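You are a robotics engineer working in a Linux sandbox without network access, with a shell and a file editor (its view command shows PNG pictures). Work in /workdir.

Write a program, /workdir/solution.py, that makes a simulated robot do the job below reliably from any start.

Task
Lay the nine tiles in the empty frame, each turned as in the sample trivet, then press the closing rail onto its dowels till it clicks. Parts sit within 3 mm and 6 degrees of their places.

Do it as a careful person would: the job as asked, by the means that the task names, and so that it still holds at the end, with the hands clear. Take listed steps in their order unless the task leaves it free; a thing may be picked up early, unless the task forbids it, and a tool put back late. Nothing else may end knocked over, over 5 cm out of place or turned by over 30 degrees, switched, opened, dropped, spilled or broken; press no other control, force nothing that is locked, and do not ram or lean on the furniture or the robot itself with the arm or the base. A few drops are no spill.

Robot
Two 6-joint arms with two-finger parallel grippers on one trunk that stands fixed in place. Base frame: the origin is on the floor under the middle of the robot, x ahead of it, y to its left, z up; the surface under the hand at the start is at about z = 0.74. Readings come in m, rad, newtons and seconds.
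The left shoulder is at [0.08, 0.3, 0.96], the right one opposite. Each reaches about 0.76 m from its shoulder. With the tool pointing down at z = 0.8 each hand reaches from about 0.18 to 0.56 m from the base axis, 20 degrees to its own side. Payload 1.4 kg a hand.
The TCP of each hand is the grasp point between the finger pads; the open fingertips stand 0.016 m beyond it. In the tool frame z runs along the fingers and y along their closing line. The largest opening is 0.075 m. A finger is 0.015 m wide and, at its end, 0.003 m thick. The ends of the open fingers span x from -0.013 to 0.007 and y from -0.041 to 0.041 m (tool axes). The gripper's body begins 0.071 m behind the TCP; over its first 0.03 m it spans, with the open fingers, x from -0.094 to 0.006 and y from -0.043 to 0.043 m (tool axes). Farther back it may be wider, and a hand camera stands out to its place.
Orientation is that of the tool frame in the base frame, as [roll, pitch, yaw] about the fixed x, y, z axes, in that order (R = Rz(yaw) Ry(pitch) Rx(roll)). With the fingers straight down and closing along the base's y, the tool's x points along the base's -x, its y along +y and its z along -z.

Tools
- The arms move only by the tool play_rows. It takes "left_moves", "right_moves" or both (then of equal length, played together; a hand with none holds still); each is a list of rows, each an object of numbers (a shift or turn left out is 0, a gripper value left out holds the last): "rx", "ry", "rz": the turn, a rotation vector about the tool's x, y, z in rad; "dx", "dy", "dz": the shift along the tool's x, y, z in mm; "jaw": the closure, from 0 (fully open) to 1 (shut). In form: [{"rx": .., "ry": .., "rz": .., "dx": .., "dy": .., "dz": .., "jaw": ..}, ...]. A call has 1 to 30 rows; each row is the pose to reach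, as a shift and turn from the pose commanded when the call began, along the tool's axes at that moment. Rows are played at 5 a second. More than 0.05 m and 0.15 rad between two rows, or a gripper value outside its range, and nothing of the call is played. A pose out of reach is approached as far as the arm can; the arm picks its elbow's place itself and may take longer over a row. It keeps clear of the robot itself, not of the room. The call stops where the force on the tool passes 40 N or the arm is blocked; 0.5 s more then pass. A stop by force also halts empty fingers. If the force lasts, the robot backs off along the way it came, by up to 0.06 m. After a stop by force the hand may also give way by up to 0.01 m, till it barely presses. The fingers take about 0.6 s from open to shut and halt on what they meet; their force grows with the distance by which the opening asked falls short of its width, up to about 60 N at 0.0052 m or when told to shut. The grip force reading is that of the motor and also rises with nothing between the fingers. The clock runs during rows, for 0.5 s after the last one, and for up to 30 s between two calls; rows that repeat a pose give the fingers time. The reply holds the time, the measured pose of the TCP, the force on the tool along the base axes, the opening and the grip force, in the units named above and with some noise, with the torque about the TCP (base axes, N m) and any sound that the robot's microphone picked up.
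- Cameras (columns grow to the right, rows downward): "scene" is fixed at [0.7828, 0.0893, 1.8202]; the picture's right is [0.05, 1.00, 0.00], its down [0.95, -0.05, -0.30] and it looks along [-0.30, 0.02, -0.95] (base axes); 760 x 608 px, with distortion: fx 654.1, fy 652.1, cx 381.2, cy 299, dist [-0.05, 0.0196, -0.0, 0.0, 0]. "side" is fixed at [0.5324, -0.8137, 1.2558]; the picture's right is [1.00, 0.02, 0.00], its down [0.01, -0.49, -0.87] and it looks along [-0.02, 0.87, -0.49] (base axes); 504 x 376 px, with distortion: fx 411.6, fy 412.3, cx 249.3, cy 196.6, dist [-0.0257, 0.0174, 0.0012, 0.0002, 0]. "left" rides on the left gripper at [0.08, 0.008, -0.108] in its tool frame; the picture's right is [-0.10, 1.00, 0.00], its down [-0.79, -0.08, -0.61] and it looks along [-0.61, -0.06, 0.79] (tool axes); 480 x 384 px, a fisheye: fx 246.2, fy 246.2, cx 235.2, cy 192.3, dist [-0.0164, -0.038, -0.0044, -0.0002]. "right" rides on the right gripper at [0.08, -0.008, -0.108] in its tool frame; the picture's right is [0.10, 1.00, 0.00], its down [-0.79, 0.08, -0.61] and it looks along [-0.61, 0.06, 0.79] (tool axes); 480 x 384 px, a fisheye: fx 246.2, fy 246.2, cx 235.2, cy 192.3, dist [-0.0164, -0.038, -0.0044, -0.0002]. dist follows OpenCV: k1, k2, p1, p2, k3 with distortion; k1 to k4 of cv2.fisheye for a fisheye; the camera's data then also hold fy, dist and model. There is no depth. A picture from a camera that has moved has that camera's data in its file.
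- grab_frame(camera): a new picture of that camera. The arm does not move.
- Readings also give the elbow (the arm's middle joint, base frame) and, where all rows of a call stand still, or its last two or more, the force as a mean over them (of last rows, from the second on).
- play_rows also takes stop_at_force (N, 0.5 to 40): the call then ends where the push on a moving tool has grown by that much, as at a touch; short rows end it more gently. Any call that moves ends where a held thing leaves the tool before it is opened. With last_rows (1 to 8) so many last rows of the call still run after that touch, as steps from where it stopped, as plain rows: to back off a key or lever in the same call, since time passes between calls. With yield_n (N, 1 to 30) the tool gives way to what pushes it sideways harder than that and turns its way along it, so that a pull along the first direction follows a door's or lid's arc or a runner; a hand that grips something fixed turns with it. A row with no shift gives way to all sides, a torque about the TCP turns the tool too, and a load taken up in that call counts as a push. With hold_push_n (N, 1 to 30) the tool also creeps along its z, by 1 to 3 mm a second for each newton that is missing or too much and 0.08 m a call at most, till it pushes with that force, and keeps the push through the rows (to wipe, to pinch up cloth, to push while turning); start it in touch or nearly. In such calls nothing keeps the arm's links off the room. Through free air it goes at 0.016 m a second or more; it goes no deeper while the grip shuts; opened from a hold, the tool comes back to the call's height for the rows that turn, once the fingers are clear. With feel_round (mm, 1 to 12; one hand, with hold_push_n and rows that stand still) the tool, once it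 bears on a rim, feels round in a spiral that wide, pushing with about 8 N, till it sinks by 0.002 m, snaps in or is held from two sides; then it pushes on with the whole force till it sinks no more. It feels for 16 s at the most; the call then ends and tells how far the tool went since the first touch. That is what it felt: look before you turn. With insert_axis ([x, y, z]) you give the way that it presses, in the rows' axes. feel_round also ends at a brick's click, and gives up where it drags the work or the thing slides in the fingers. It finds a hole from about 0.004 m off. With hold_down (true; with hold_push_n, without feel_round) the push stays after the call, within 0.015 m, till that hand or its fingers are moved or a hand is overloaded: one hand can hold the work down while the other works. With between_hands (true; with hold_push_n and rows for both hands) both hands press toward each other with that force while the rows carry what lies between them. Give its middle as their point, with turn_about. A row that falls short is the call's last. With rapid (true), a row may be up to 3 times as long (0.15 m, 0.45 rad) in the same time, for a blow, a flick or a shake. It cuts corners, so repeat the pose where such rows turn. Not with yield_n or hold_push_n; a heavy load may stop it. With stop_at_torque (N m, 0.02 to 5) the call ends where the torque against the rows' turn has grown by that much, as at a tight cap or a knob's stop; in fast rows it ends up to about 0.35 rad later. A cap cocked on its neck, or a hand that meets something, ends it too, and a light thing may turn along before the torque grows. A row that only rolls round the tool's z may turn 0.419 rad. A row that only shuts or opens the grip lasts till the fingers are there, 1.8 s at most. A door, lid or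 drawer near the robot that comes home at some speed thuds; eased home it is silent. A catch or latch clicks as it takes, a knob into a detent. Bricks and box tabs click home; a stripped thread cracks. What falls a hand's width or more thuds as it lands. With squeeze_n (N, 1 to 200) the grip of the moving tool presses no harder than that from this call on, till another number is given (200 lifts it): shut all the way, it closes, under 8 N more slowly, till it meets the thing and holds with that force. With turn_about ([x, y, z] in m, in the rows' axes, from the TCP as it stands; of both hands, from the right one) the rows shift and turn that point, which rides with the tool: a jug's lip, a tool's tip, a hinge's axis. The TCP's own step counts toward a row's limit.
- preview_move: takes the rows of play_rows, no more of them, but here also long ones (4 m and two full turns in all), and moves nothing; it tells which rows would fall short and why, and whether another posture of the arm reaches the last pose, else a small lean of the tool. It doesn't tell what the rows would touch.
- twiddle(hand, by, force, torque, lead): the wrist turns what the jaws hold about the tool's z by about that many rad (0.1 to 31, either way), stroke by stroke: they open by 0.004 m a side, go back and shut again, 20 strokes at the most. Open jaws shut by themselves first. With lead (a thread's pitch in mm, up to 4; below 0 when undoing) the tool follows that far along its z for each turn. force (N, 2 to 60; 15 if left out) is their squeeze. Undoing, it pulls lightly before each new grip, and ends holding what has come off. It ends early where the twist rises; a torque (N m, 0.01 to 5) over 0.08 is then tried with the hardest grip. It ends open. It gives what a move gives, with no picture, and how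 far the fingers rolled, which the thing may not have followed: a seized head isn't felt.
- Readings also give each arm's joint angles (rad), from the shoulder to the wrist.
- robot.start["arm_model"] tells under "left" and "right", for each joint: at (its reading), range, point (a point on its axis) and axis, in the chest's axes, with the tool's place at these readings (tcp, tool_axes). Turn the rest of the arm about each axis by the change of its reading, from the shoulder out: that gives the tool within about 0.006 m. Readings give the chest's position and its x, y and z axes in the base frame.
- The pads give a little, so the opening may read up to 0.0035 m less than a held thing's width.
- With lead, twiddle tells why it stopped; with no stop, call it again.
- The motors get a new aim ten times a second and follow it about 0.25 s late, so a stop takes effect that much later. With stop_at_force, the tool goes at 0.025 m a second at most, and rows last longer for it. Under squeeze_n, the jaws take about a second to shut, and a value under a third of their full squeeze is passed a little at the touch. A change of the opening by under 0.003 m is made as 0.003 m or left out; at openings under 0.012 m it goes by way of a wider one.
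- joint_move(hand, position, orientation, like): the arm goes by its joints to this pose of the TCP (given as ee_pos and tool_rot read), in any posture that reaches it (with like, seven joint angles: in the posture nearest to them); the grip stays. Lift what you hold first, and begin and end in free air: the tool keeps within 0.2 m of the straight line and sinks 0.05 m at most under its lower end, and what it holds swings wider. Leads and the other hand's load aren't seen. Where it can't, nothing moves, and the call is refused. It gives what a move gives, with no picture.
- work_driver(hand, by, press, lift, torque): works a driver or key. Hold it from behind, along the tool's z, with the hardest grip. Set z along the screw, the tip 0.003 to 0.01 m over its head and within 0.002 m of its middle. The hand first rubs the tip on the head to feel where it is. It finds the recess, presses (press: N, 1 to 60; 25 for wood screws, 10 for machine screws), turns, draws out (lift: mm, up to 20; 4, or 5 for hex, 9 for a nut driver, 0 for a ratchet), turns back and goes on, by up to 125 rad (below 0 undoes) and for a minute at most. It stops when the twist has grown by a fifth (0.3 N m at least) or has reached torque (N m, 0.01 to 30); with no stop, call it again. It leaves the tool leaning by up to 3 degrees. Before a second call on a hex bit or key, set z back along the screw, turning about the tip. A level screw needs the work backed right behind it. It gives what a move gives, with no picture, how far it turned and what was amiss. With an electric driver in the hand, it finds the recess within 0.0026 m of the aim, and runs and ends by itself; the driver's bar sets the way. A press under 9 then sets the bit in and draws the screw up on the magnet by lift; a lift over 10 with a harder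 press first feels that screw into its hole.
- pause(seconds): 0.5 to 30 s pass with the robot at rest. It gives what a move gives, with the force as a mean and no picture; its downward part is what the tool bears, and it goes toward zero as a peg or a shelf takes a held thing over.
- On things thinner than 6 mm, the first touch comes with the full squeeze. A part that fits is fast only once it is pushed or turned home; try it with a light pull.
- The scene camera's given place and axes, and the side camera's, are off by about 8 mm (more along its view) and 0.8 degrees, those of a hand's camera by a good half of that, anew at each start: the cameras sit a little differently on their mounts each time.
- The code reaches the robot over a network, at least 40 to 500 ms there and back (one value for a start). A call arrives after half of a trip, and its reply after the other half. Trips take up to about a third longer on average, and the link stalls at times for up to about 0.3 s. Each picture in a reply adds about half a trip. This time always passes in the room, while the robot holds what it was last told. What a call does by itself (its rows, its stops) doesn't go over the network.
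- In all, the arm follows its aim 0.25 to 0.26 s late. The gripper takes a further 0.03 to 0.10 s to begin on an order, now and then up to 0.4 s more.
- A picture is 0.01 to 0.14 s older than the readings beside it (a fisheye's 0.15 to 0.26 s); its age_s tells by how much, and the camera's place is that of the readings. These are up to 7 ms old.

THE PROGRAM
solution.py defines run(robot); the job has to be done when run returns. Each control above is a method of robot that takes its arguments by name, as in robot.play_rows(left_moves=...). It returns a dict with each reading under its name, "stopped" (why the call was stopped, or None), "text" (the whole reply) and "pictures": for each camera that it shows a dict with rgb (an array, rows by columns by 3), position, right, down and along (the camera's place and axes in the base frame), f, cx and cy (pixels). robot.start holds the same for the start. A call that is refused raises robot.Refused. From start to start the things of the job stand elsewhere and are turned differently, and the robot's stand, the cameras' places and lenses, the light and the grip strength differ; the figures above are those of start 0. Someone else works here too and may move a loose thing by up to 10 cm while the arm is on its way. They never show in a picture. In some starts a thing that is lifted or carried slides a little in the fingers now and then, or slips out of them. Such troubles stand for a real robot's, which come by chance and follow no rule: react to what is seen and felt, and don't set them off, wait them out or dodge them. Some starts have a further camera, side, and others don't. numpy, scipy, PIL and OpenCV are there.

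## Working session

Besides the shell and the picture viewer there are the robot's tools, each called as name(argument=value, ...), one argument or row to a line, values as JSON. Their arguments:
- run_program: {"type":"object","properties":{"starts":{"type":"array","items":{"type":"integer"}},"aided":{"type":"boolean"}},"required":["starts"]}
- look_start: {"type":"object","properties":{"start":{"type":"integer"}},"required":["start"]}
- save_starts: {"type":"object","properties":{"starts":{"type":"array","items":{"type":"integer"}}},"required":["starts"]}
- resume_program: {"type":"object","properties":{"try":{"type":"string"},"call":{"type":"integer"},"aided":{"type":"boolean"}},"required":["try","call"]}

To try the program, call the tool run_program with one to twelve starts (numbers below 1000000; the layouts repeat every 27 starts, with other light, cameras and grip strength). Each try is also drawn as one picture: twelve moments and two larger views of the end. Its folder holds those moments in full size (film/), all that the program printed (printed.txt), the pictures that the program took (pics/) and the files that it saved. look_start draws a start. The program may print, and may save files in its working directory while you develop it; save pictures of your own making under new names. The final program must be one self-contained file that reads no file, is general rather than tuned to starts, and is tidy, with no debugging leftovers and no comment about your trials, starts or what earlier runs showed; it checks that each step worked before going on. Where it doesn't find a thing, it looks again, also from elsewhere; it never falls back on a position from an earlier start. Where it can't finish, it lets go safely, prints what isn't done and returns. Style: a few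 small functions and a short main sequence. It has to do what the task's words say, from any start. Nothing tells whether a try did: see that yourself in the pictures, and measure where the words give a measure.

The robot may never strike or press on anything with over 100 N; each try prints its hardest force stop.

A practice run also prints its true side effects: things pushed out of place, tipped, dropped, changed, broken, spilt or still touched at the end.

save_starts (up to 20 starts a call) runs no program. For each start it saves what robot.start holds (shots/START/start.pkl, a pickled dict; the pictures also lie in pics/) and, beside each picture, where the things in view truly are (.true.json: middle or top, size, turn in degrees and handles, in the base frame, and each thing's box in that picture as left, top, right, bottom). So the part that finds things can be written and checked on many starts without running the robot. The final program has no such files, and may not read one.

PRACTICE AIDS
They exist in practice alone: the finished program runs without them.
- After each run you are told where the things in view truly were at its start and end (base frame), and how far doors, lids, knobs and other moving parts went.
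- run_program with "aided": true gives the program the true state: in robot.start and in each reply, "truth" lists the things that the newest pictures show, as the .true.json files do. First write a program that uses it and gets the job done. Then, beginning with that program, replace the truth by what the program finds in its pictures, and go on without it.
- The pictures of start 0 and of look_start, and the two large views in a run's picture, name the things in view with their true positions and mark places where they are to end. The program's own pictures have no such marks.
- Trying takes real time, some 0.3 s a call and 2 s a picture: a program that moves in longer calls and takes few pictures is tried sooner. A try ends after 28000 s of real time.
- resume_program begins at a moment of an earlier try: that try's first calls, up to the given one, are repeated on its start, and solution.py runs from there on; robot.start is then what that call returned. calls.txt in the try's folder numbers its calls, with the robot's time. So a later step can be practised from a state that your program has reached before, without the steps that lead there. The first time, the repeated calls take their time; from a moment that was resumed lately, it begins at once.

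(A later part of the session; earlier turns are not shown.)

View /workdir/v/a.png

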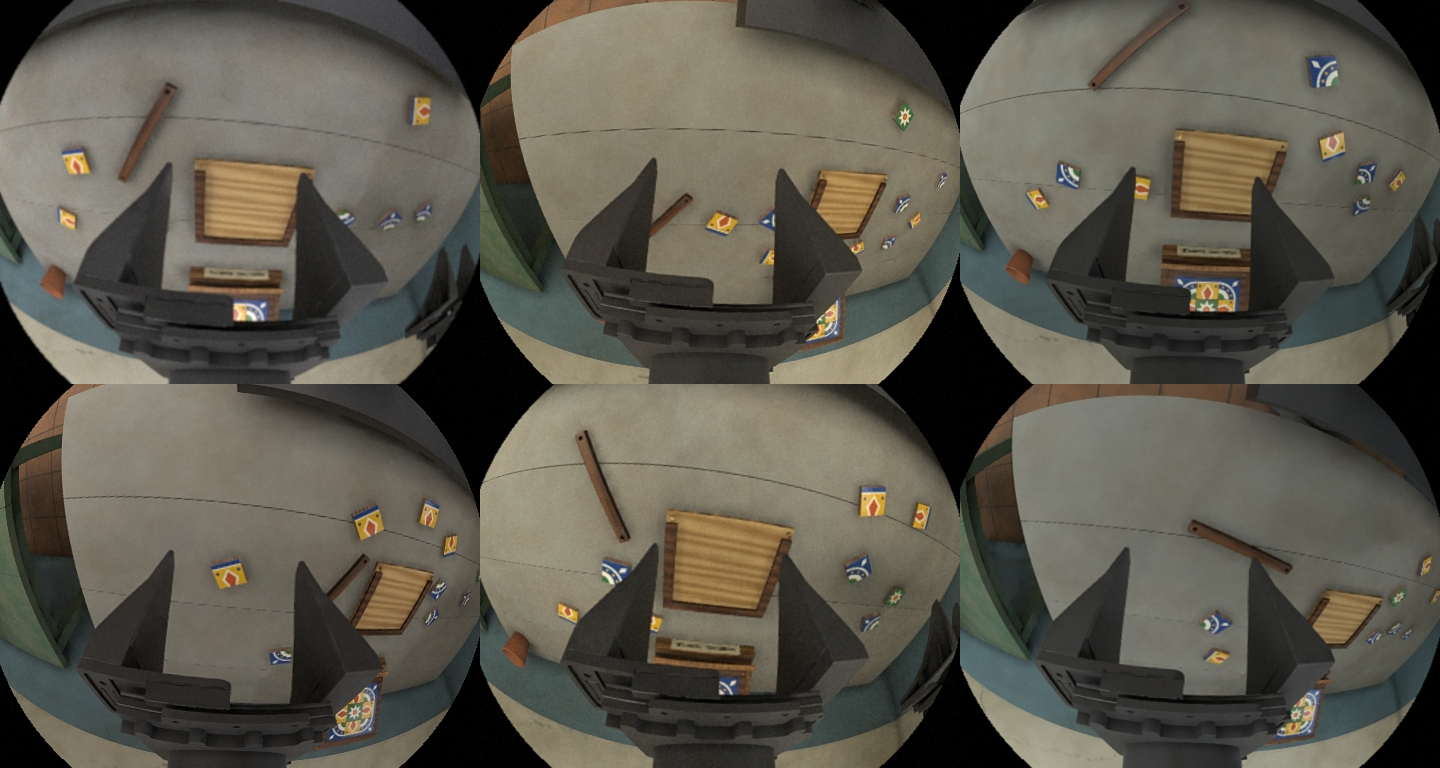

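run_program(
  starts=[0],
  aided=true,
)

```text
start 0: the program crashed; ended at 1 s after 2 calls; force stops 0; side effects: none; picture: runs/004_start0/film.png
truly, at the start (base frame, m): green tile middle [0.595, 0.2, 0.745], turned 62.0 degrees; yellow tile middle [0.4, -0.259, 0.745], turned 96.0 degrees; blue tile middle [0.496, 0.371, 0.745], turned 152.0 degrees; yellow tile middle [0.555, -0.345, 0.745], turned 155.0 degrees; blue tile middle [0.532, -0.124, 0.745], turned -177.0 degrees; yellow tile middle [0.701, 0.374, 0.745], turned 39.0 degrees; blue tile middle [0.467, 0.477, 0.745], turned 137.0 degrees; yellow tile middle [0.244, 0.308, 0.745], turned -162.0 degrees; blue tile middle [0.502, 0.237, 0.745], turned -29.0 degrees; closing rail middle [0.356, -0.124, 0.745], turned 150.0 degrees; empty trivet frame middle [0.48, 0.05, 0.75], turned -90.0 degrees
truly, at the end (base frame, m): green tile middle [0.595, 0.2, 0.745], turned 62.0 degrees; yellow tile middle [0.4, -0.259, 0.745], turned 96.0 degrees; blue tile middle [0.496, 0.371, 0.745], turned 152.0 degrees; yellow tile middle [0.555, -0.345, 0.745], turned 155.0 degrees; blue tile middle [0.532, -0.124, 0.745], turned -177.0 degrees; yellow tile middle [0.701, 0.374, 0.745], turned 39.0 degrees; blue tile middle [0.467, 0.477, 0.745], turned 137.0 degrees; yellow tile middle [0.244, 0.308, 0.745], turned -162.0 degrees; blue tile middle [0.502, 0.237, 0.745], turned -29.0 degrees; closing rail middle [0.356, -0.124, 0.745], turned 150.0 degrees; empty trivet frame middle [0.48, 0.05, 0.75], turned -90.0 degrees
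['stopped', 'text', 't', 'left_ee_pos', 'left_tool_rot', 'left_wrist_force', 'left_ft_torque', 'left_finger_gap', 'left_grip_force', 'left_joint angles', 'left_elbow', 'right_ee_pos', 'right_tool_rot', 'right_wrist_force', 'right_ft_torque', 'right_finger_gap', 'right_grip_force', 'right_joint angles', 'right_elbow', 'chest position', 'chest axes', 'truth', 'pictures', 'arm_model'] ['Refused', 'start']
hold 0.8 [0.2728, 0.0026, 0.9596] [3.124, 0.002, -3.136] [-0.4, -0.7, -0.8] 0.0751 0.2 None [] 1.1
t: 0.8
left_ee_pos: [0.3549, 0.3112, 0.9588]
left_tool_rot: [3.129, 0.016, 3.127]
left_wrist_force: [-0.5, -0.1, 0.0]
left_mean force: [-0.23, -0.07, -0.04]
left_ft_torque: [0.01, 0.02, 0.04]
left_finger_gap: 0.0751
left_grip_force: 0.0
left_joint angles: [-0.026, 0.244, 0.0, 1.634, 1.25, 1.583, -0.038]
left_elbow: [0.1439, 0.3021, 1.216]
right_ee_pos: [0.2728, 0.0026, 0.9596]
right_tool_rot: [3.124, 0.002, -3.136]
right_wrist_force: [-0.4, -0.7, -0.8]
right_mean force: [-0.2, 0.26, 0.04]
right_ft_torque: [-0.05, 0.02, -0.03]
right_finger_gap: 0.0751
right_grip_force: 0.2
right_joint angles: [0.862, 0.476, 0.0, 1.312, 1.337, 1.562, 0.857]
right_elbow: [0.1521, -0.193, 1.195]
right joints allow a turn about the tool's z of: [1.222, -2.967]
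chest position: [-0.0, 0.0, 0.96]
chest axes: [[1.0, 0.0, 0.0], [0.0, 1.0, 0.0], [0.0, 0.0, 1.0]]
Traceback (most recent call last):
  File "solution.py", line 10, in run
    r=robot.joint_move(hand='right',position=[0.42,0.05,0.83],orientation=[np.pi,0,np.pi]); show(r,'jm'); print(r['text'])
Refused: it found no way there; nothing moved
```

```bash
cd /workdir; cat > kin.py <<'E'
import numpy as np
from scipy.spatial.transform import Rotation as Ro
def rot(v):
    return Ro.from_rotvec(v).as_matrix()
class Kin:
    def __init__(s,start,h):
        m=start['arm_model'][h]; k=[0,1,3,4,5,6]
        s.k=k
        s.at=np.array(m['at'])[k]; s.rng=np.array(m['range'])[k]
        s.pt=np.array(m['point'])[k]+np.array(start['chest position']); s.ax=np.array(m['axis'])[k]
        s.ax/=np.linalg.norm(s.ax,axis=1)[:,None]
        s.tcp=np.array(m['tcp'])+np.array(start['chest position']); 
        u,_,vt=np.linalg.svd(np.array(m['tool_axes']).T); s.R0=u@vt
    def fk(s,q):
        R=np.eye(3);t=np.zeros(3);A=[];P=[]
        for i in range(6):
            A.append(R@s.ax[i]);P.append(R@s.pt[i]+t)
            Ri=rot(s.ax[i]*(q[i]-s.at[i]))
            t=t+R@(s.pt[i]-Ri@s.pt[i]);R=R@Ri
        return R@s.tcp+t,R@s.R0,np.array(A),np.array(P)
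    def ik(s,p,R,q=None,m=0.03):
        q=np.array([0,0.8,1.2,1.0,1.57,0.]) if q is None else q.copy()
        for it in range(60):
            p1,R1,A,P=s.fk(q)
            e=np.r_[p-p1,0.2*Ro.from_matrix(R@R1.T).as_rotvec()]
            if np.linalg.norm(e)<1e-4: return q,True
            J=np.vstack([np.cross(A,p1-P).T,0.2*A.T])
            d=J.T@np.linalg.solve(J@J.T+1e-4*np.eye(6),e)
            d*=min(1,0.4/np.abs(d).max())
            q=np.clip(q+d,s.rng[:,0]+m,s.rng[:,1]-m)
        return q,False
def tool(head,lean=0,roll=0):
    return Ro.from_euler('ZYX',[head,-lean,roll]).as_matrix()@np.diag([-1.,1,-1])
if __name__=='__main__':
    import pickle
    st=pickle.load(open('shots/0/start.pkl','rb'))
    K=Kin(st,'right')
    print(K.fk(np.array(st['right_joint angles'])[K.k])[:2]); print(np.round(tool(0,0.3),2))
    for lean in [0,10,20,30,40,50,60,70]:
        for dh in [0,25,45,90]:
            ok=[]
            q=None
            for r in np.arange(0.3,0.8,0.01):
                q1,g=K.ik(np.array([0.06+r,-0.3,0.76]),tool(np.radians(dh),np.radians(lean)),q)
                if g: ok.append((r,q1)); q=q1
            if ok: print(lean,dh,round(ok[0][0],2),round(ok[-1][0],2),np.round(ok[-1][1],2))
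E
python3 kin.py; python3 - <<'E'
import json,glob,numpy as np
D=[]
for s in range(27):
    T={}
    for f in sorted(glob.glob(f'/workdir/shots/{s}/pics/*.true.json')):
        for t in json.load(open(f))['things']: T[(t['name'],tuple(t['centre']))]=t
    d=[];
    for t in T.values():
        x,y,_=t['centre']; r=np.hypot(x-.06,abs(y)-.3)
        if 'tile' in t['name']: d.append(round(r,2)); D.append(r)
        elif 'rail' in t['name']: rr=(round(r,2), round((t['yaw']-np.degrees(np.arctan2(y+.3,x-.06))+90)%180-90))
    print(s,[float(x) for x in sorted(d)],'rail',rr)
D=np.array(D);print([(a,np.mean(D>a).round(2)) for a in (.45,.48,.5,.55,.6,.65)])
E
```

```text
(array([0.27303846, 0.00182963, 0.96003272]), array([[-0.99998402, -0.00495069,  0.00272966],
       [-0.00490405,  0.99984622,  0.01683681],
       [-0.0028126 ,  0.01682315, -0.99985452]]))
[[-0.96  0.    0.3 ]
 [ 0.    1.    0.  ]
 [-0.3   0.   -0.96]]
0 0 0.3 0.49 [ 0.    1.44  0.35  1.35  1.57 -0.  ]
0 25 0.3 0.49 [ 0.04  1.36  0.51  1.27  1.57 -0.4 ]
0 45 0.3 0.5 [ 0.06  1.39  0.44  1.31  1.57 -0.73]
0 90 0.3 0.53 [ 0.08  1.39  0.45  1.3   1.57 -1.49]
10 0 0.3 0.53 [ 0.    1.38  0.45  1.14  1.57 -0.  ]
10 25 0.3 0.53 [ 0.01  1.38  0.45  1.15  1.5  -0.42]
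10 45 0.3 0.53 [ 0.02  1.37  0.47  1.18  1.45 -0.76]
10 90 0.3 0.53 [ 0.03  1.35  0.5   1.28  1.4  -1.54]
20 0 0.3 0.57 [ 0.    1.35  0.53  0.91  1.57 -0.  ]
20 25 0.3 0.57 [-0.01  1.41  0.4   1.01  1.42 -0.42]
20 45 0.3 0.56 [-0.02  1.37  0.47  1.05  1.32 -0.77]
20 90 0.3 0.53 [-0.03  1.37  0.46  1.32  1.22 -1.6 ]
30 0 0.3 0.61 [ 0.    1.35  0.58  0.69  1.57 -0.  ]
30 25 0.3 0.6 [-0.03  1.32  0.63  0.72  1.34 -0.41]
30 45 0.3 0.59 [-0.06  1.4   0.44  0.93  1.19 -0.77]
30 90 0.3 0.52 [-0.09  1.31  0.61  1.27  1.05 -1.67]
40 0 0.3 0.65 [ 0.    1.39  0.57  0.49  1.57 -0.  ]
40 25 0.3 0.64 [-0.05  1.4   0.53  0.57  1.26 -0.39]
40 45 0.3 0.62 [-0.09  1.5   0.31  0.84  1.05 -0.74]
40 90 0.3 0.52 [-0.14  1.43  0.4   1.42  0.88 -1.75]
50 0 0.3 0.69 [ 0.    1.51  0.41  0.35  1.57 -0.  ]
50 25 0.3 0.67 [-0.07  1.42  0.59  0.33  1.19 -0.34]
50 45 0.3 0.64 [-0.12  1.42  0.54  0.54  0.92 -0.69]
50 90 0.32 0.5 [-0.2   1.36  0.63  1.39  0.72 -1.87]
60 0 0.32 0.72 [ 0.    1.6   0.35  0.15  1.57 -0.  ]
60 25 0.3 0.7 [-0.09  1.51  0.51  0.13  1.12 -0.28]
60 45 0.3 0.66 [-0.15  1.45  0.6   0.29  0.8  -0.6 ]
70 0 0.42 0.74 [ 0.    1.65  0.38 -0.11  1.57 -0.  ]
70 25 0.37 0.72 [-0.1   1.59  0.49 -0.11  1.07 -0.2 ]
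70 45 0.3 0.68 [-0.17  1.54  0.55  0.04  0.7  -0.45]
0 [0.18, 0.34, 0.44, 0.44, 0.45, 0.5, 0.5, 0.54, 0.65] rail (np.float64(0.34), -61)
1 [0.3, 0.33, 0.45, 0.48, 0.48, 0.49, 0.57, 0.59, 0.63] rail (np.float64(0.52), -13)
2 [0.3, 0.36, 0.37, 0.37, 0.44, 0.46, 0.46, 0.53, 0.62] rail (np.float64(0.22), -71)
3 [0.28, 0.29, 0.32, 0.34, 0.39, 0.4, 0.42, 0.48, 0.61] rail (np.float64(0.41), -37)
4 [0.23, 0.28, 0.39, 0.43, 0.46, 0.52, 0.54, 0.59, 0.59] rail (np.float64(0.31), 12)
5 [0.33, 0.34, 0.44, 0.51, 0.51, 0.52, 0.57, 0.62, 0.64] rail (np.float64(0.33), 87)
6 [0.21, 0.26, 0.36, 0.38, 0.42, 0.43, 0.45, 0.58, 0.58] rail (np.float64(0.41), 19)
7 [0.29, 0.32, 0.37, 0.46, 0.49, 0.54, 0.57, 0.6, 0.61] rail (np.float64(0.32), -19)
8 [0.22, 0.27, 0.34, 0.41, 0.44, 0.46, 0.48, 0.56, 0.64] rail (np.float64(0.26), -52)
9 [0.26, 0.36, 0.42, 0.49, 0.49, 0.5, 0.56, 0.57, 0.62] rail (np.float64(0.32), -35)
10 [0.33, 0.35, 0.37, 0.44, 0.48, 0.53, 0.58, 0.61, 0.64] rail (np.float64(0.34), -17)
11 [0.26, 0.39, 0.43, 0.43, 0.47, 0.49, 0.59, 0.6, 0.6] rail (np.float64(0.52), -72)
12 [0.31, 0.35, 0.36, 0.37, 0.37, 0.45, 0.47, 0.47, 0.63] rail (np.float64(0.32), -8)
13 [0.28, 0.34, 0.36, 0.38, 0.49, 0.49, 0.5, 0.54, 0.59] rail (np.float64(0.26), 63)
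14 [0.22, 0.38, 0.44, 0.47, 0.47, 0.53, 0.58, 0.66, 0.68] rail (np.float64(0.35), -61)
15 [0.25, 0.33, 0.37, 0.39, 0.39, 0.44, 0.53, 0.53, 0.65] rail (np.float64(0.53), 0)
16 [0.28, 0.29, 0.32, 0.36, 0.4, 0.51, 0.51, 0.53, 0.63] rail (np.float64(0.26), -2)
17 [0.36, 0.38, 0.39, 0.39, 0.4, 0.47, 0.53, 0.58, 0.65] rail (np.float64(0.61), 52)
18 [0.24, 0.28, 0.33, 0.41, 0.44, 0.46, 0.57, 0.57, 0.61] rail (np.float64(0.38), 77)
19 [0.27, 0.3, 0.41, 0.43, 0.49, 0.51, 0.53, 0.69, 0.72] rail (np.float64(0.43), -71)
20 [0.29, 0.32, 0.33, 0.36, 0.36, 0.41, 0.48, 0.5, 0.59] rail (np.float64(0.52), 79)
21 [0.27, 0.33, 0.34, 0.41, 0.44, 0.46, 0.47, 0.49, 0.67] rail (np.float64(0.63), -53)
22 [0.2, 0.29, 0.36, 0.43, 0.44, 0.44, 0.54, 0.57, 0.61] rail (np.float64(0.24), 43)
23 [0.33, 0.34, 0.45, 0.5, 0.5, 0.55, 0.63, 0.68, 0.69] rail (np.float64(0.33), 74)
24 [0.32, 0.34, 0.39, 0.41, 0.49, 0.49, 0.55, 0.6, 0.6] rail (np.float64(0.45), -35)
25 [0.27, 0.37, 0.46, 0.48, 0.49, 0.5, 0.56, 0.63, 0.66] rail (np.float64(0.32), 88)
26 [0.34, 0.35, 0.37, 0.44, 0.46, 0.48, 0.52, 0.55, 0.63] rail (np.float64(0.24), 79)
[(0.45, np.float64(0.51)), (0.48, np.float64(0.42)), (0.5, np.float64(0.35)), (0.55, np.float64(0.23)), (0.6, np.float64(0.12)), (0.65, np.float64(0.03))]
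```

```bash
cd /workdir; cat > solution.py <<'E'
import numpy as np, time, pickle
from scipy.spatial.transform import Rotation as Ro
def tool(head,lean=0,roll=0):
    return Ro.from_euler('ZYX',[head,-lean,roll]).as_matrix()@np.diag([-1.,1,-1])
def rpy(R): return Ro.from_matrix(R).as_euler('xyz').tolist()
def run(robot):
    s=robot.start
    def show(r,tag):
        print(tag, r.get('t'), np.round(np.array(r.get('right_ee_pos'))*1000,1), r.get('right_tool_rot'), r.get('right_wrist_force'), r.get('right_finger_gap'), r.get('right_grip_force'), r['stopped'], round(time.time()-t0,1))
    t0=time.time()
    r=robot.joint_move(hand='right',position=[0.42,-0.05,0.80],orientation=[np.pi,0,np.pi]); show(r,'jm'); print(r['text'])
    r=robot.grab_frame(camera='right'); print(r['text']); print(list(r))
    r=robot.pause(seconds=1); show(r,'pause')
    for ax in ['dx','dy','dz']:
        for d in [1]*6+[-1]*12+[1]*6:
            r=robot.play_rows(right_moves=[{ax:d}]); show(r,ax+str(d))
    r=robot.preview_move(right_moves=[{'dx':-400},{'dx':0,'rz':2.5}]); print(r)
    for j in [0.3,0.5,1,0]:
        r=robot.play_rows(right_moves=[{'jaw':j}]*3); show(r,'jaw'+str(j))
        r=robot.grab_frame(camera='right')
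    r=robot.joint_move(hand='right',position=[0.50,-0.5,0.98],orientation=rpy(tool(0))); show(r,'jm')
    robot.grab_frame(camera='side')
    r=robot.joint_move(hand='right',position=[0.50,-0.5,0.85],orientation=rpy(tool(0))); show(r,'jm')
    robot.grab_frame(camera='side')
    r=robot.joint_move(hand='right',position=[0.50,-0.5,0.85],orientation=rpy(tool(-1.57))); show(r,'jm')
    robot.grab_frame(camera='side')
E
```

```text
(no output)
```

run_program(
  starts=[0],
  aided=true,
)

```text
start 0: the program crashed; ended at 69 s after 85 calls; force stops 0; side effects: none; picture: runs/005_start0/film.png
truly, at the start (base frame, m): green tile middle [0.595, 0.2, 0.745], turned 62.0 degrees; yellow tile middle [0.4, -0.259, 0.745], turned 96.0 degrees; blue tile middle [0.496, 0.371, 0.745], turned 152.0 degrees; yellow tile middle [0.555, -0.345, 0.745], turned 155.0 degrees; blue tile middle [0.532, -0.124, 0.745], turned -177.0 degrees; yellow tile middle [0.701, 0.374, 0.745], turned 39.0 degrees; blue tile middle [0.467, 0.477, 0.745], turned 137.0 degrees; yellow tile middle [0.244, 0.308, 0.745], turned -162.0 degrees; blue tile middle [0.502, 0.237, 0.745], turned -29.0 degrees; closing rail middle [0.356, -0.124, 0.745], turned 150.0 degrees; empty trivet frame middle [0.48, 0.05, 0.75], turned -90.0 degrees
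truly, at the end (base frame, m): green tile middle [0.595, 0.2, 0.745], turned 62.0 degrees; yellow tile middle [0.4, -0.259, 0.745], turned 96.0 degrees; blue tile middle [0.496, 0.371, 0.745], turned 152.0 degrees; yellow tile middle [0.555, -0.345, 0.745], turned 155.0 degrees; blue tile middle [0.532, -0.124, 0.745], turned -177.0 degrees; yellow tile middle [0.701, 0.374, 0.745], turned 39.0 degrees; blue tile middle [0.467, 0.477, 0.745], turned 137.0 degrees; yellow tile middle [0.244, 0.308, 0.745], turned -162.0 degrees; blue tile middle [0.502, 0.237, 0.745], turned -29.0 degrees; closing rail middle [0.356, -0.124, 0.745], turned 150.0 degrees; empty trivet frame middle [0.48, 0.05, 0.75], turned -90.0 degrees; sample trivet middle [0.765, 0.05, 0.868], turned -90.0 degrees
, 0.011], 'yaw': 96.0, 'tilt': 0, 'foot_top_z': [0.74, 0.751]}, {'name': 'blue tile', 'centre': [0.496, 0.371, 0.745], 'size': [0.05, 0.05, 0.011], 'yaw': 152.0, 'tilt': 0, 'foot_top_z': [0.74, 0.751]}, {'name': 'yellow tile', 'centre': [0.555, -0.345, 0.745], 'size': [0.05, 0.05, 0.011], 'yaw': 155.0, 'tilt': 0, 'foot_top_z': [0.74, 0.751]}, {'name': 'blue tile', 'centre': [0.532, -0.124, 0.745], 'size': [0.05, 0.05, 0.011], 'yaw': -177.0, 'tilt': 0, 'foot_top_z': [0.74, 0.751]}, {'name': 'yellow tile', 'centre': [0.701, 0.374, 0.745], 'size': [0.05, 0.05, 0.011], 'yaw': 39.0, 'tilt': 0, 'foot_top_z': [0.74, 0.751]}, {'name': 'blue tile', 'centre': [0.467, 0.477, 0.745], 'size': [0.05, 0.05, 0.011], 'yaw': 137.0, 'tilt': 0, 'foot_top_z': [0.74, 0.751]}, {'name': 'yellow tile', 'centre': [0.244, 0.308, 0.745], 'size': [0.05, 0.05, 0.011], 'yaw': -162.0, 'tilt': 0, 'foot_top_z': [0.74, 0.751]}, {'name': 'blue tile', 'centre': [0.502, 0.237, 0.745], 'size': [0.05, 0.05, 0.011], 'yaw': -29.0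, 'tilt': 0, 'foot_top_z': [0.74, 0.751]}, {'name': 'closing rail', 'centre': [0.356, -0.124, 0.745], 'size': [0.187, 0.017, 0.011], 'yaw': 150.0, 'tilt': 0, 'foot_top_z': [0.74, 0.751]}, {'name': 'empty trivet frame', 'centre': [0.48, 0.05, 0.75], 'size': [0.187, 0.187, 0.02], 'yaw': -90.0, 'tilt': 0, 'foot_top_z': [0.74, 0.76]}, {'name': 'sample trivet', 'centre': [0.765, 0.05, 0.868], 'size': [0.187, 0.187, 0.022], 'yaw': -90.0, 'tilt': 55, 'foot_top_z': [0.785, 0.95]}], 'pictures': {}}
jaw0.3 63.7 [419.3 -51.2 798.9] [-3.14, -0.004, -3.138] [0.8, 0.2, -0.4] 0.0531 0.0 None 82.3
jaw0.5 65.3 [419.5 -51.1 799.4] [-3.14, -0.004, -3.138] [1.3, 1.0, -0.7] 0.038 0.1 None 85.3
jaw1 67.0 [419.8 -50.9 800. ] [-3.14, -0.004, -3.138] [1.4, 0.5, -0.3] 0.0 46.0 None 87.5
jaw0 68.8 [419.6 -50.9 800. ] [-3.14, -0.005, -3.138] [-1.9, -0.6, -0.6] 0.0751 0.0 None 89.7
Traceback (most recent call last):
  File "solution.py", line 21, in run
    r=robot.joint_move(hand='right',position=[0.50,-0.5,0.98],orientation=rpy(tool(0))); show(r,'jm')
Refused: it found no way there; nothing moved
```

```bash
cd /workdir; ls runs/005_start0 runs/005_start0/pics; cut -c1-400 runs/005_start0/printed.txt | grep -v "^left\|^chest" | awk 'NR>1' | sed 's/truth.*//' | cut -c1-330 | head -140
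```

```text
runs/005_start0:
calls.txt
film
film.png
pics
printed.txt
solution.py

runs/005_start0/pics:
000_left.json
000_left.png
000_right.json
000_right.png
000_scene.json
000_scene.png
000_side.json
000_side.png
002_right.json
002_right.png
089_right.json
089_right.png
091_right.json
091_right.png
093_right.json
093_right.png
096_right.json
096_right.png
t: 1.1
right_ee_pos: [0.4167, -0.0526, 0.7994]
right_tool_rot: [-3.136, -0.012, 3.133]
right_wrist_force: [-5.2, -2.6, 0.2]
right_ft_torque: [-0.09, 0.11, -0.08]
right_finger_gap: 0.0751
right_grip_force: 0.2
right_joint angles: [0.552, 0.941, 0.0, 1.178, 1.037, 1.569, 0.56]
right_elbow: [0.259, -0.1782, 1.1158]
taken
['stopped', 'text', 'taken', '
pause 2.9 [416.7 -52.7 799.6] [-3.136, -0.012, 3.131] [-2.6, -2.0, -0.7] 0.0751 0.1 None 4.4
dx1 3.7 [417.  -52.6 799.7] [-3.136, -0.01, 3.133] [0.5, -0.4, 0.3] 0.0751 0.0 None 5.4
dx1 4.6 [416.7 -52.1 799.7] [-3.136, -0.01, 3.133] [2.7, 0.8, 1.4] 0.0751 0.1 None 6.5
dx1 5.4 [416.8 -51.5 799.4] [-3.138, -0.009, 3.135] [2.6, 1.9, 0.0] 0.0751 0.0 None 7.4
dx1 6.2 [415.  -52.8 796.7] [-3.137, -0.012, 3.135] [3.6, 2.9, 0.1] 0.0751 0.1 None 9.4
dx1 7.0 [413.5 -52.3 796.3] [-3.135, -0.014, 3.136] [4.6, 1.9, -0.4] 0.0751 0.0 None 10.6
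dx1 7.8 [412.1 -52.6 794.4] [-3.133, -0.017, 3.138] [5.2, 4.0, 0.5] 0.0751 0.1 None 11.3
dx-1 8.7 [411.8 -52.4 794.5] [-3.133, -0.017, 3.138] [2.5, 1.5, -1.5] 0.0751 0.1 None 12.2
dx-1 9.5 [411.9 -52.5 794.5] [-3.133, -0.017, 3.138] [0.2, -0.8, -1.0] 0.0751 0.1 None 13.2
dx-1 10.3 [413.  -53.5 795. ] [-3.133, -0.017, 3.137] [3.0, 1.9, -1.4] 0.0751 0.0 None 14.0
dx-1 11.1 [413.8 -52.5 795.6] [-3.134, -0.014, 3.137] [-3.8, -3.2, 0.0] 0.0751 0.1 None 14.9
dx-1 12.0 [415.7 -51.6 797.1] [-3.138, -0.009, 3.136] [-2.5, -1.6, -0.7] 0.0751 0.0 None 16.6
dx-1 12.8 [417.1 -51.1 797.8] [-3.14, -0.005, 3.136] [-3.0, -1.7, -0.2] 0.0751 0.1 None 17.4
dx-1 13.6 [420.5 -49.3 800.3] [3.136, 0.005, 3.136] [-2.3, -1.4, -0.3] 0.0751 0.1 None 18.6
dx-1 14.4 [421.5 -49.2 801.1] [3.135, 0.007, 3.136] [-8.6, -5.2, -0.1] 0.0751 0.1 None 19.9
dx-1 15.3 [423.9 -47.8 803. ] [3.131, 0.014, 3.138] [-4.9, -1.6, -0.1] 0.0751 0.0 None 20.8
dx-1 16.1 [424.  -47.7 803. ] [3.131, 0.014, 3.138] [-4.1, -2.2, 0.3] 0.0751 0.0 None 21.7
dx-1 16.9 [425.2 -47.4 803.4] [3.131, 0.014, 3.14] [-5.8, -3.0, -0.3] 0.0751 0.1 None 22.8
dx-1 17.7 [425.7 -47.2 803.4] [3.131, 0.014, 3.14] [-8.1, -5.2, -0.5] 0.0751 0.0 None 24.8
dx1 18.5 [426.3 -46.9 803.4] [3.13, 0.016, 3.14] [-4.7, -1.9, -0.1] 0.0751 0.1 None 25.8
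dx1 19.4 [426.3 -46.8 803.5] [3.13, 0.016, 3.14] [-1.6, -1.1, -0.7] 0.0751 0.1 None 27.0
dx1 20.2 [426.1 -46.5 803.5] [3.13, 0.016, 3.14] [-1.3, -0.7, -0.5] 0.0751 0.1 None 28.2
dx1 21.0 [424.7 -47.3 802.4] [3.131, 0.012, 3.14] [2.1, 0.8, 0.9] 0.0751 0.1 None 29.3
dx1 21.8 [421.5 -48.5 800.3] [3.138, 0.004, 3.141] [-1.6, -1.3, 0.4] 0.0751 0.1 None 30.4
dx1 22.6 [419.8 -49.8 799.1] [3.14, -0.002, -3.142] [3.0, 2.7, 0.1] 0.0751 0.1 None 31.4
dy1 23.4 [419.3 -49.4 798.9] [3.141, -0.002, -3.142] [0.3, -0.8, 0.2] 0.0751 0.0 None 33.6
dy1 24.4 [418.5 -48.8 798.9] [3.141, -0.004, -3.14] [-5.5, -4.4, -0.5] 0.0751 0.1 None 34.6
dy1 25.2 [419.  -48.8 799.1] [3.141, -0.002, -3.14] [-2.4, -2.5, -0.7] 0.0751 0.1 None 35.6
dy1 26.0 [420.1 -47.6 799.9] [3.138, 0.002, -3.14] [-2.3, -2.3, -0.4] 0.0751 0.2 None 36.8
dy1 26.8 [421.7 -46.  801.5] [3.135, 0.007, -3.138] [-0.1, 0.4, -0.1] 0.0751 0.0 None 37.8
dy1 27.6 [422.6 -44.6 802.7] [3.133, 0.011, -3.138] [-3.5, -3.7, -1.0] 0.0751 0.1 None 38.7
dy-1 28.5 [422.8 -44.4 802.8] [3.133, 0.011, -3.136] [-0.7, -1.9, 0.8] 0.0751 0.0 None 40.7
dy-1 29.4 [423.1 -44.9 802.8] [3.133, 0.012, -3.138] [1.1, 0.2, 0.5] 0.0751 0.1 None 41.7
dy-1 30.2 [423.1 -45.  802.7] [3.133, 0.012, -3.138] [1.5, 0.8, 0.1] 0.0751 0.0 None 42.7
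dy-1 31.0 [422.2 -46.  802. ] [3.134, 0.009, -3.138] [2.1, 1.3, 0.8] 0.0751 0.2 None 43.5
dy-1 31.8 [421.2 -47.3 800.8] [3.136, 0.005, -3.14] [1.5, 2.0, 0.4] 0.0751 0.1 None 44.6
dy-1 32.6 [419.8 -48.9 799.6] [3.14, 0.0, -3.141] [2.4, 1.8, 1.5] 0.0751 0.1 None 45.4
dy-1 33.5 [419.8 -49.2 799.5] [3.14, -0.002, -3.141] [1.6, 2.1, 0.6] 0.0751 0.3 None 46.2
dy-1 34.3 [417.2 -51.  797.5] [-3.138, -0.01, -3.142] [-3.8, -0.5, 0.4] 0.0751 0.1 None 47.8
dy-1 35.1 [418.2 -51.6 797.5] [-3.138, -0.009, -3.142] [3.5, 2.1, 0.8] 0.0751 0.0 None 48.6
dy-1 36.0 [416.4 -52.7 796.4] [-3.135, -0.014, -3.142] [3.0, 2.5, 0.6] 0.0751 0.0 None 49.5
dy-1 36.8 [417.5 -54.2 796.6] [-3.135, -0.012, 3.14] [4.4, 4.0, -0.9] 0.0751 0.0 None 50.6
dy-1 37.6 [416.9 -54.9 795.7] [-3.135, -0.016, 3.14] [3.6, 2.9, 0.0] 0.0751 0.0 None 51.6
dy1 38.5 [416.6 -55.  794.9] [-3.133, -0.016, 3.14] [0.3, 0.5, -0.7] 0.0751 0.0 None 52.5
dy1 39.3 [416.5 -54.8 795. ] [-3.133, -0.016, 3.142] [0.5, 0.3, 0.1] 0.0751 0.1 None 53.2
dy1 40.1 [416.2 -54.8 794.9] [-3.135, -0.016, 3.142] [0.1, 0.5, -0.8] 0.0751 0.0 None 54.7
dy1 40.9 [416.  -54.5 794.9] [-3.134, -0.016, -3.14] [-1.1, -0.3, -0.8] 0.0751 0.1 None 55.4
dy1 41.7 [416.3 -53.5 795.6] [-3.134, -0.014, -3.14] [-2.1, -1.5, -1.7] 0.0751 0.1 None 56.2
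dy1 42.6 [416.4 -53.4 795.7] [-3.134, -0.014, -3.14] [-1.8, -0.3, -0.9] 0.0751 0.0 None 56.9
dz1 43.4 [417.7 -52.2 796.7] [-3.138, -0.009, -3.14] [-2.4, -0.8, -1.2] 0.0751 0.1 None 57.7
dz1 44.2 [417.7 -52.  796.7] [-3.138, -0.009, -3.138] [-1.0, -1.3, -0.2] 0.0751 0.0 None 58.7
dz1 45.0 [417.6 -52.3 796.5] [-3.138, -0.009, -3.14] [-5.9, -3.6, 0.2] 0.0751 0.1 None 59.4
dz1 45.9 [418.1 -52.  796.7] [-3.14, -0.007, -3.14] [-0.4, 1.1, 0.6] 0.0751 0.1 None 61.2
dz1 46.7 [418.1 -52.  796.6] [-3.14, -0.007, -3.14] [-0.5, -0.4, 0.0] 0.0751 0.1 None 62.1
dz1 47.5 [418.6 -51.6 796.3] [-3.14, -0.007, -3.14] [-0.9, 1.0, 0.5] 0.0751 0.1 None 63.1
dz-1 48.3 [418.7 -52.1 796.3] [-3.14, -0.007, -3.14] [-2.0, -1.5, -0.7] 0.0751 0.0 None 64.1
dz-1 49.1 [418.5 -51.4 796.5] [-3.14, -0.007, -3.138] [0.5, 0.2, -0.2] 0.0751 0.1 None 65.1
dz-1 50.0 [418.4 -51.4 796.5] [-3.14, -0.007, -3.138] [1.1, 0.8, -0.1] 0.0751 0.0 None 65.7
dz-1 50.8 [418.6 -51.6 796.5] [-3.14, -0.005, -3.138] [0.7, 1.8, 0.5] 0.0751 0.1 None 66.4
dz-1 51.6 [418.5 -51.7 796.5] [-3.14, -0.007, -3.139] [1.1, -0.4, -0.6] 0.0751 0.0 None 67.9
dz-1 52.4 [418.2 -51.8 796.6] [-3.138, -0.009, -3.138] [-5.5, -3.4, 0.6] 0.0751 0.0 None 68.9
dz-1 53.2 [418.3 -51.6 796.8] [-3.14, -0.007, -3.138] [-2.9, -2.0, -0.8] 0.0751 0.0 None 70.0
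dz-1 54.0 [418.6 -51.7 797.5] [-3.14, -0.005, -3.138] [-2.0, -0.5, -0.3] 0.0751 0.0 None 71.0
dz-1 54.8 [419.6 -51.  798.7] [-3.141, -0.003, -3.138] [-2.2, -2.3, -0.7] 0.0751 0.1 None 72.1
dz-1 55.6 [419.5 -51.2 798.9] [-3.14, -0.005, -3.138] [-1.6, -1.1, -1.1] 0.0751 0.0 None 72.7
dz-1 56.5 [419.2 -51.4 799.1] [-3.14, -0.005, -3.14] [-1.4, -0.5, -0.9] 0.0751 0.1 None 73.5
dz-1 57.3 [418.8 -51.9 799.7] [-3.138, -0.007, -3.14] [4.0, 2.5, -2.2] 0.0751 0.0 None 75.1
dz1 58.1 [419.  -51.4 799.1] [-3.14, -0.005, -3.138] [1.5, 0.3, -0.5] 0.0751 0.0 None 76.1
dz1 58.9 [419.2 -51.4 799.1] [-3.14, -0.005, -3.14] [0.5, 1.3, -0.3] 0.0751 0.0 None 76.7
dz1 59.8 [419.3 -51.4 799. ] [-3.14, -0.005, -3.14] [0.4, 0.7, 0.1] 0.0751 0.0 None 77.4
dz1 60.6 [419.3 -51.4 799. ] [-3.14, -0.005, -3.14] [0.5, 0.4, -0.6] 0.0751 0.1 None 78.1
dz1 61.4 [419.3 -51.4 799. ] [-3.14, -0.005, -3.14] [0.9, 0.5, -0.1] 0.0751 0.0 None 79.1
dz1 62.2 [419.4 -51.3 798.7] [-3.14, -0.005, -3.14] [-0.2, -0.2, 1.3] 0.0751 0.0 None 79.8
{'stopped': None, 'text': "right hand would fall short: row 1, 2 (row 1: the arm can't take that pose from this posture; short by 0.337 m and 0.0 rad; no clear posture reaches the last pose from here)", 'right hand would fall short': "row 1, 2 (row 1: the arm can't take that pose from this posture; short by 0.337 m and 0.0 rad; 
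jaw0.3 63.7 [419.3 -51.2 798.9] [-3.14, -0.004, -3.138] [0.8, 0.2, -0.4] 0.0531 0.0 None 82.3
jaw0.5 65.3 [419.5 -51.1 799.4] [-3.14, -0.004, -3.138] [1.3, 1.0, -0.7] 0.038 0.1 None 85.3
jaw1 67.0 [419.8 -50.9 800. ] [-3.14, -0.004, -3.138] [1.4, 0.5, -0.3] 0.0 46.0 None 87.5
jaw0 68.8 [419.6 -50.9 800. ] [-3.14, -0.005, -3.138] [-1.9, -0.6, -0.6] 0.0751 0.0 None 89.7
Traceback (most recent call last):
  File "solution.py", line 21, in run
    r=robot.joint_move(hand='right',position=[0.50,-0.5,0.98],orientation=rpy(tool(0))); show(r,'jm')
Refused: it found no way there; nothing moved
```

```bash
cd /workdir; python3 - <<'E'
import cv2,numpy as np
ims=[cv2.imread(f'runs/005_start0/pics/{n}_right.png') for n in ['002','089','091','093']]
ims=[cv2.resize(i,None,fx=1.6,fy=1.6,interpolation=cv2.INTER_CUBIC) for i in ims]
cv2.imwrite('v/a.png',np.vstack([np.hstack(ims[:2]),np.hstack(ims[2:])]))
E
head -5 runs/005_start0/calls.txt; ls runs/005_start0/film
```

```text
1 1.1 s joint_move
2 1.2 s grab_frame
3 2.9 s pause
4 3.7 s play_rows
5 4.6 s play_rows
00_0s.png
01_5s.png
02_11s.png
03_23s.png
04_28s.png
05_33s.png
06_39s.png
07_45s.png
08_51s.png
09_62s.png
10_69s.png
11_69s.png
```

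View /workdir/v/a.png

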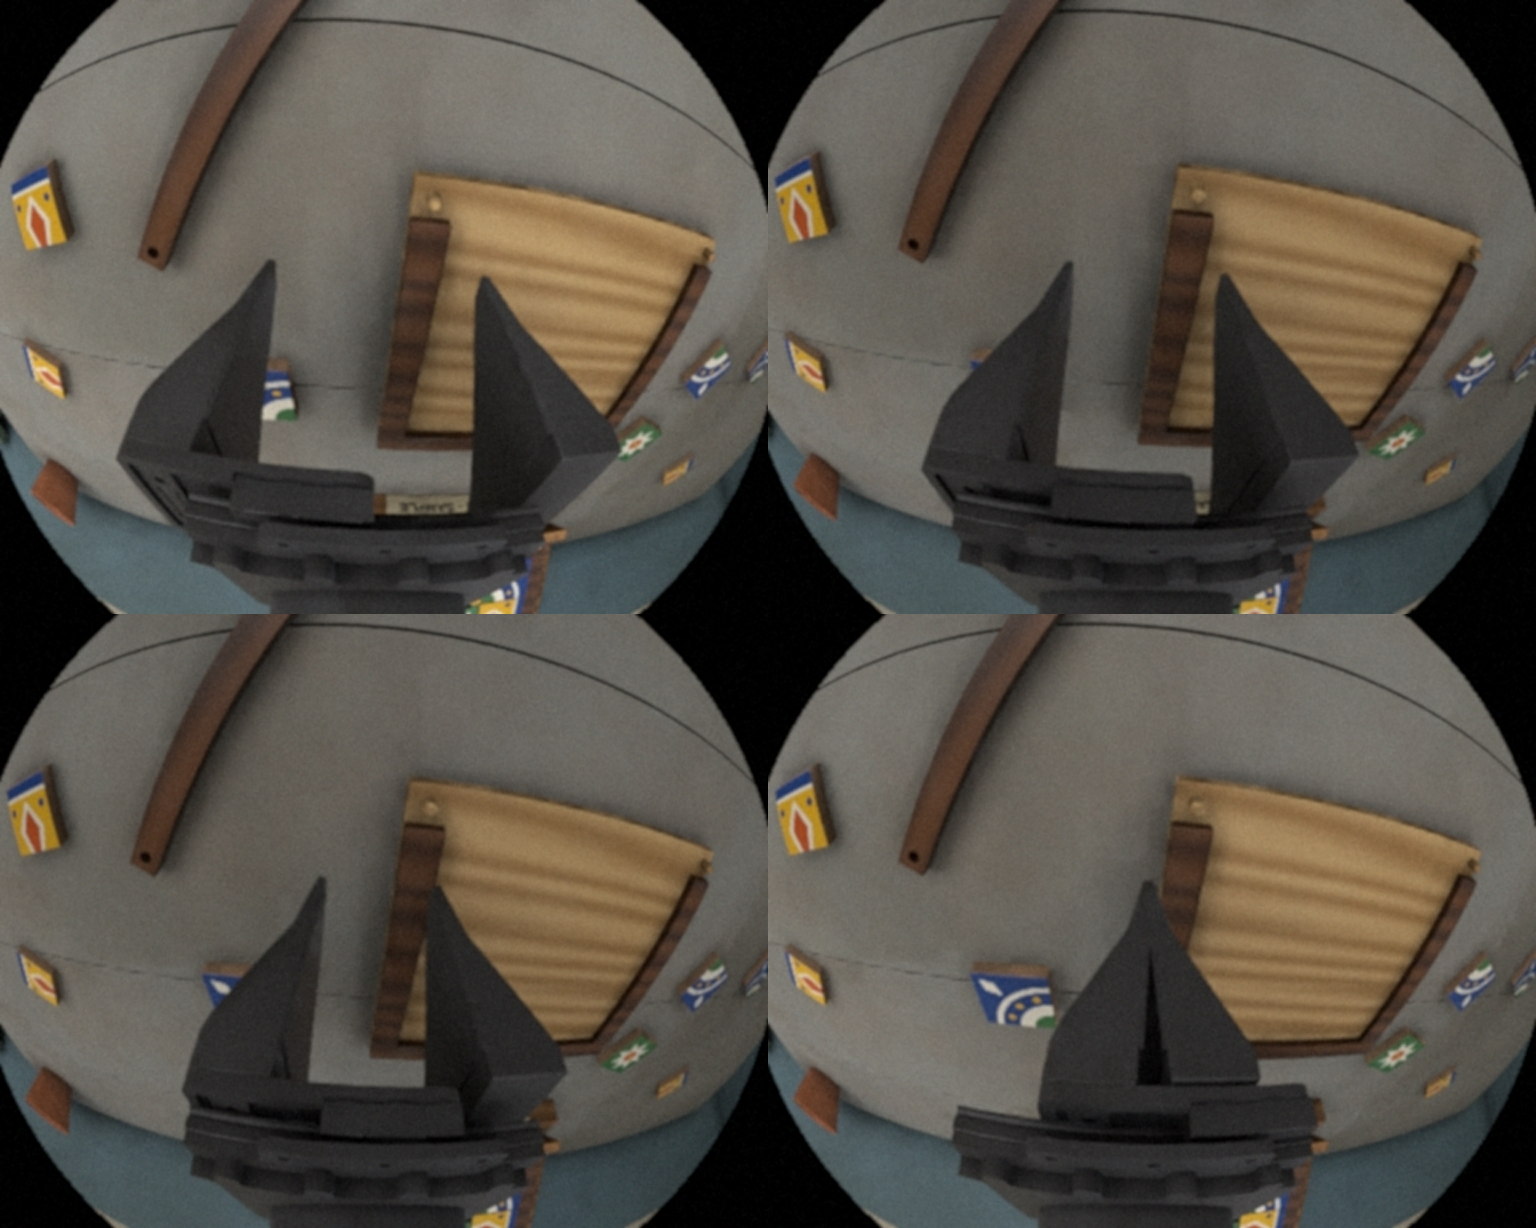

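View /workdir/runs/005_start0/film.png

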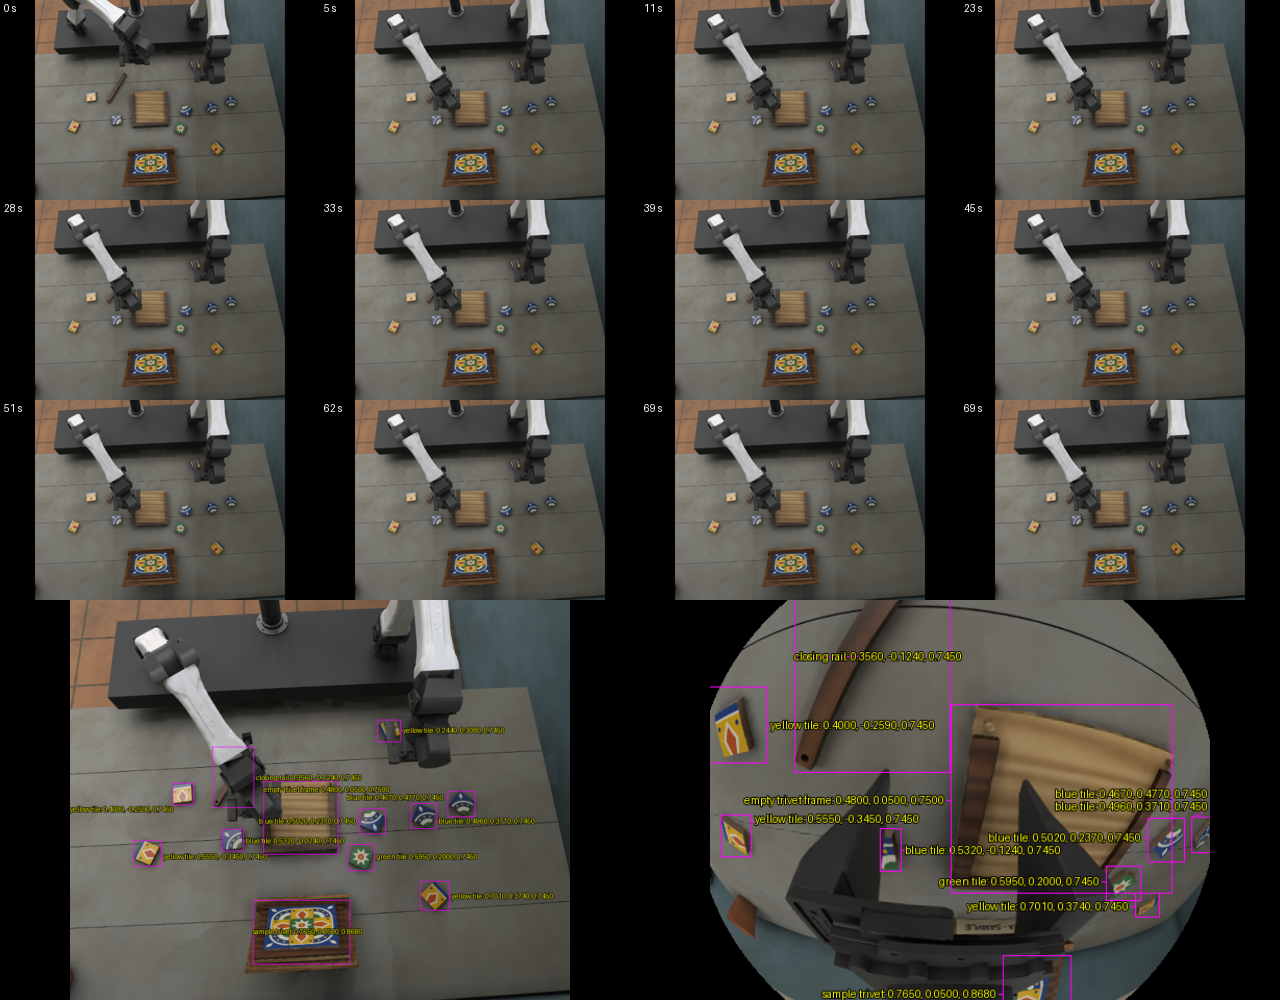

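```bash
cd /workdir; sed -n '1,/^if __name__/p' kin.py | head -n -1 > solution.py; cat >> solution.py <<'E'
import pickle,time
def rpy(R): return Ro.from_matrix(R).as_euler('xyz').tolist()
LOG=[]
class Arm:
    def __init__(s,robot,h):
        s.r=robot;s.h=h;s.K=Kin(robot.start,h);s.p=None
    def log(s,r,tag):
        LOG.append(dict(tag=tag,h=s.h,p=s.p,R=s.R,r=r)); return r
    def jm(s,p,R,tag='jm'):
        r=s.r.joint_move(hand=s.h,position=list(map(float,p)),orientation=rpy(R)); s.p=np.array(p);s.R=R
        return s.log(r,tag)
    def rows(s,poses,tag,**k):
        rows=[]
        for p,R in poses:
            d=s.R.T@(p-s.p)*1000; v=Ro.from_matrix(s.R.T@R).as_rotvec()
            rows.append(dict(zip(['dx','dy','dz','rx','ry','rz'],map(float,np.r_[d,v]))))
        r=s.r.play_rows(**{s.h+'_moves':rows},**k); s.p,s.R=poses[-1]
        return s.log(r,tag)
    def pic(s,cam=None):
        return s.log(s.r.grab_frame(camera=cam or s.h),'pic')
def run(robot):
    try: go(robot)
    finally: pickle.dump((robot.start,LOG),open('log.pkl','wb'))
def go(robot):
    A=Arm(robot,'right');B=Arm(robot,'left')
    rng=np.random.default_rng(0)
    B.jm([0.3,0.4,0.95],tool(0))
    for p,R in [([0.42,-0.1,0.82],tool(0)),([0.5,-0.1,0.82],tool(0.2,0.5)),([0.42,-0.1,0.82],tool(1.57,0.0))]:
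        A.jm(p,R); A.pic()
        q,_=A.K.ik(A.p,A.R); q0=q.copy()
        v=np.zeros(6)
        for i in range(30):
            v=0.6*v+rng.normal(size=6)*0.004*np.array([1,1,1,2,2,2])-0.1*(q-q0)
            q=q+v
            A.rows([A.K.fk(q)[:2]],'step')
        for i in range(3): A.log(robot.pause(seconds=0.5),'pause')
        A.pic()
        for k in range(3):
            amp=np.array([1,1,1,2,2,2])*0.015
            A.rows([A.K.fk(q0+amp*(1-i/20)*(-1)**(i//2))[:2] for i in range(21)],'dither')
        A.pic()
    A.jm([0.42,-0.45,0.85],tool(0)); A.pic('side')
    A.jm([0.45,-0.45,0.85],tool(-1.57)); A.pic('side')
    A.jm([0.4,-0.08,0.95],tool(0))
    B.jm([0.4,0.12,1.0],tool(-1.57,0.9)); B.pic()
    A.jm([0.4,-0.08,0.95],tool(1.57)); B.pic()
E
```

```text
(no output)
```

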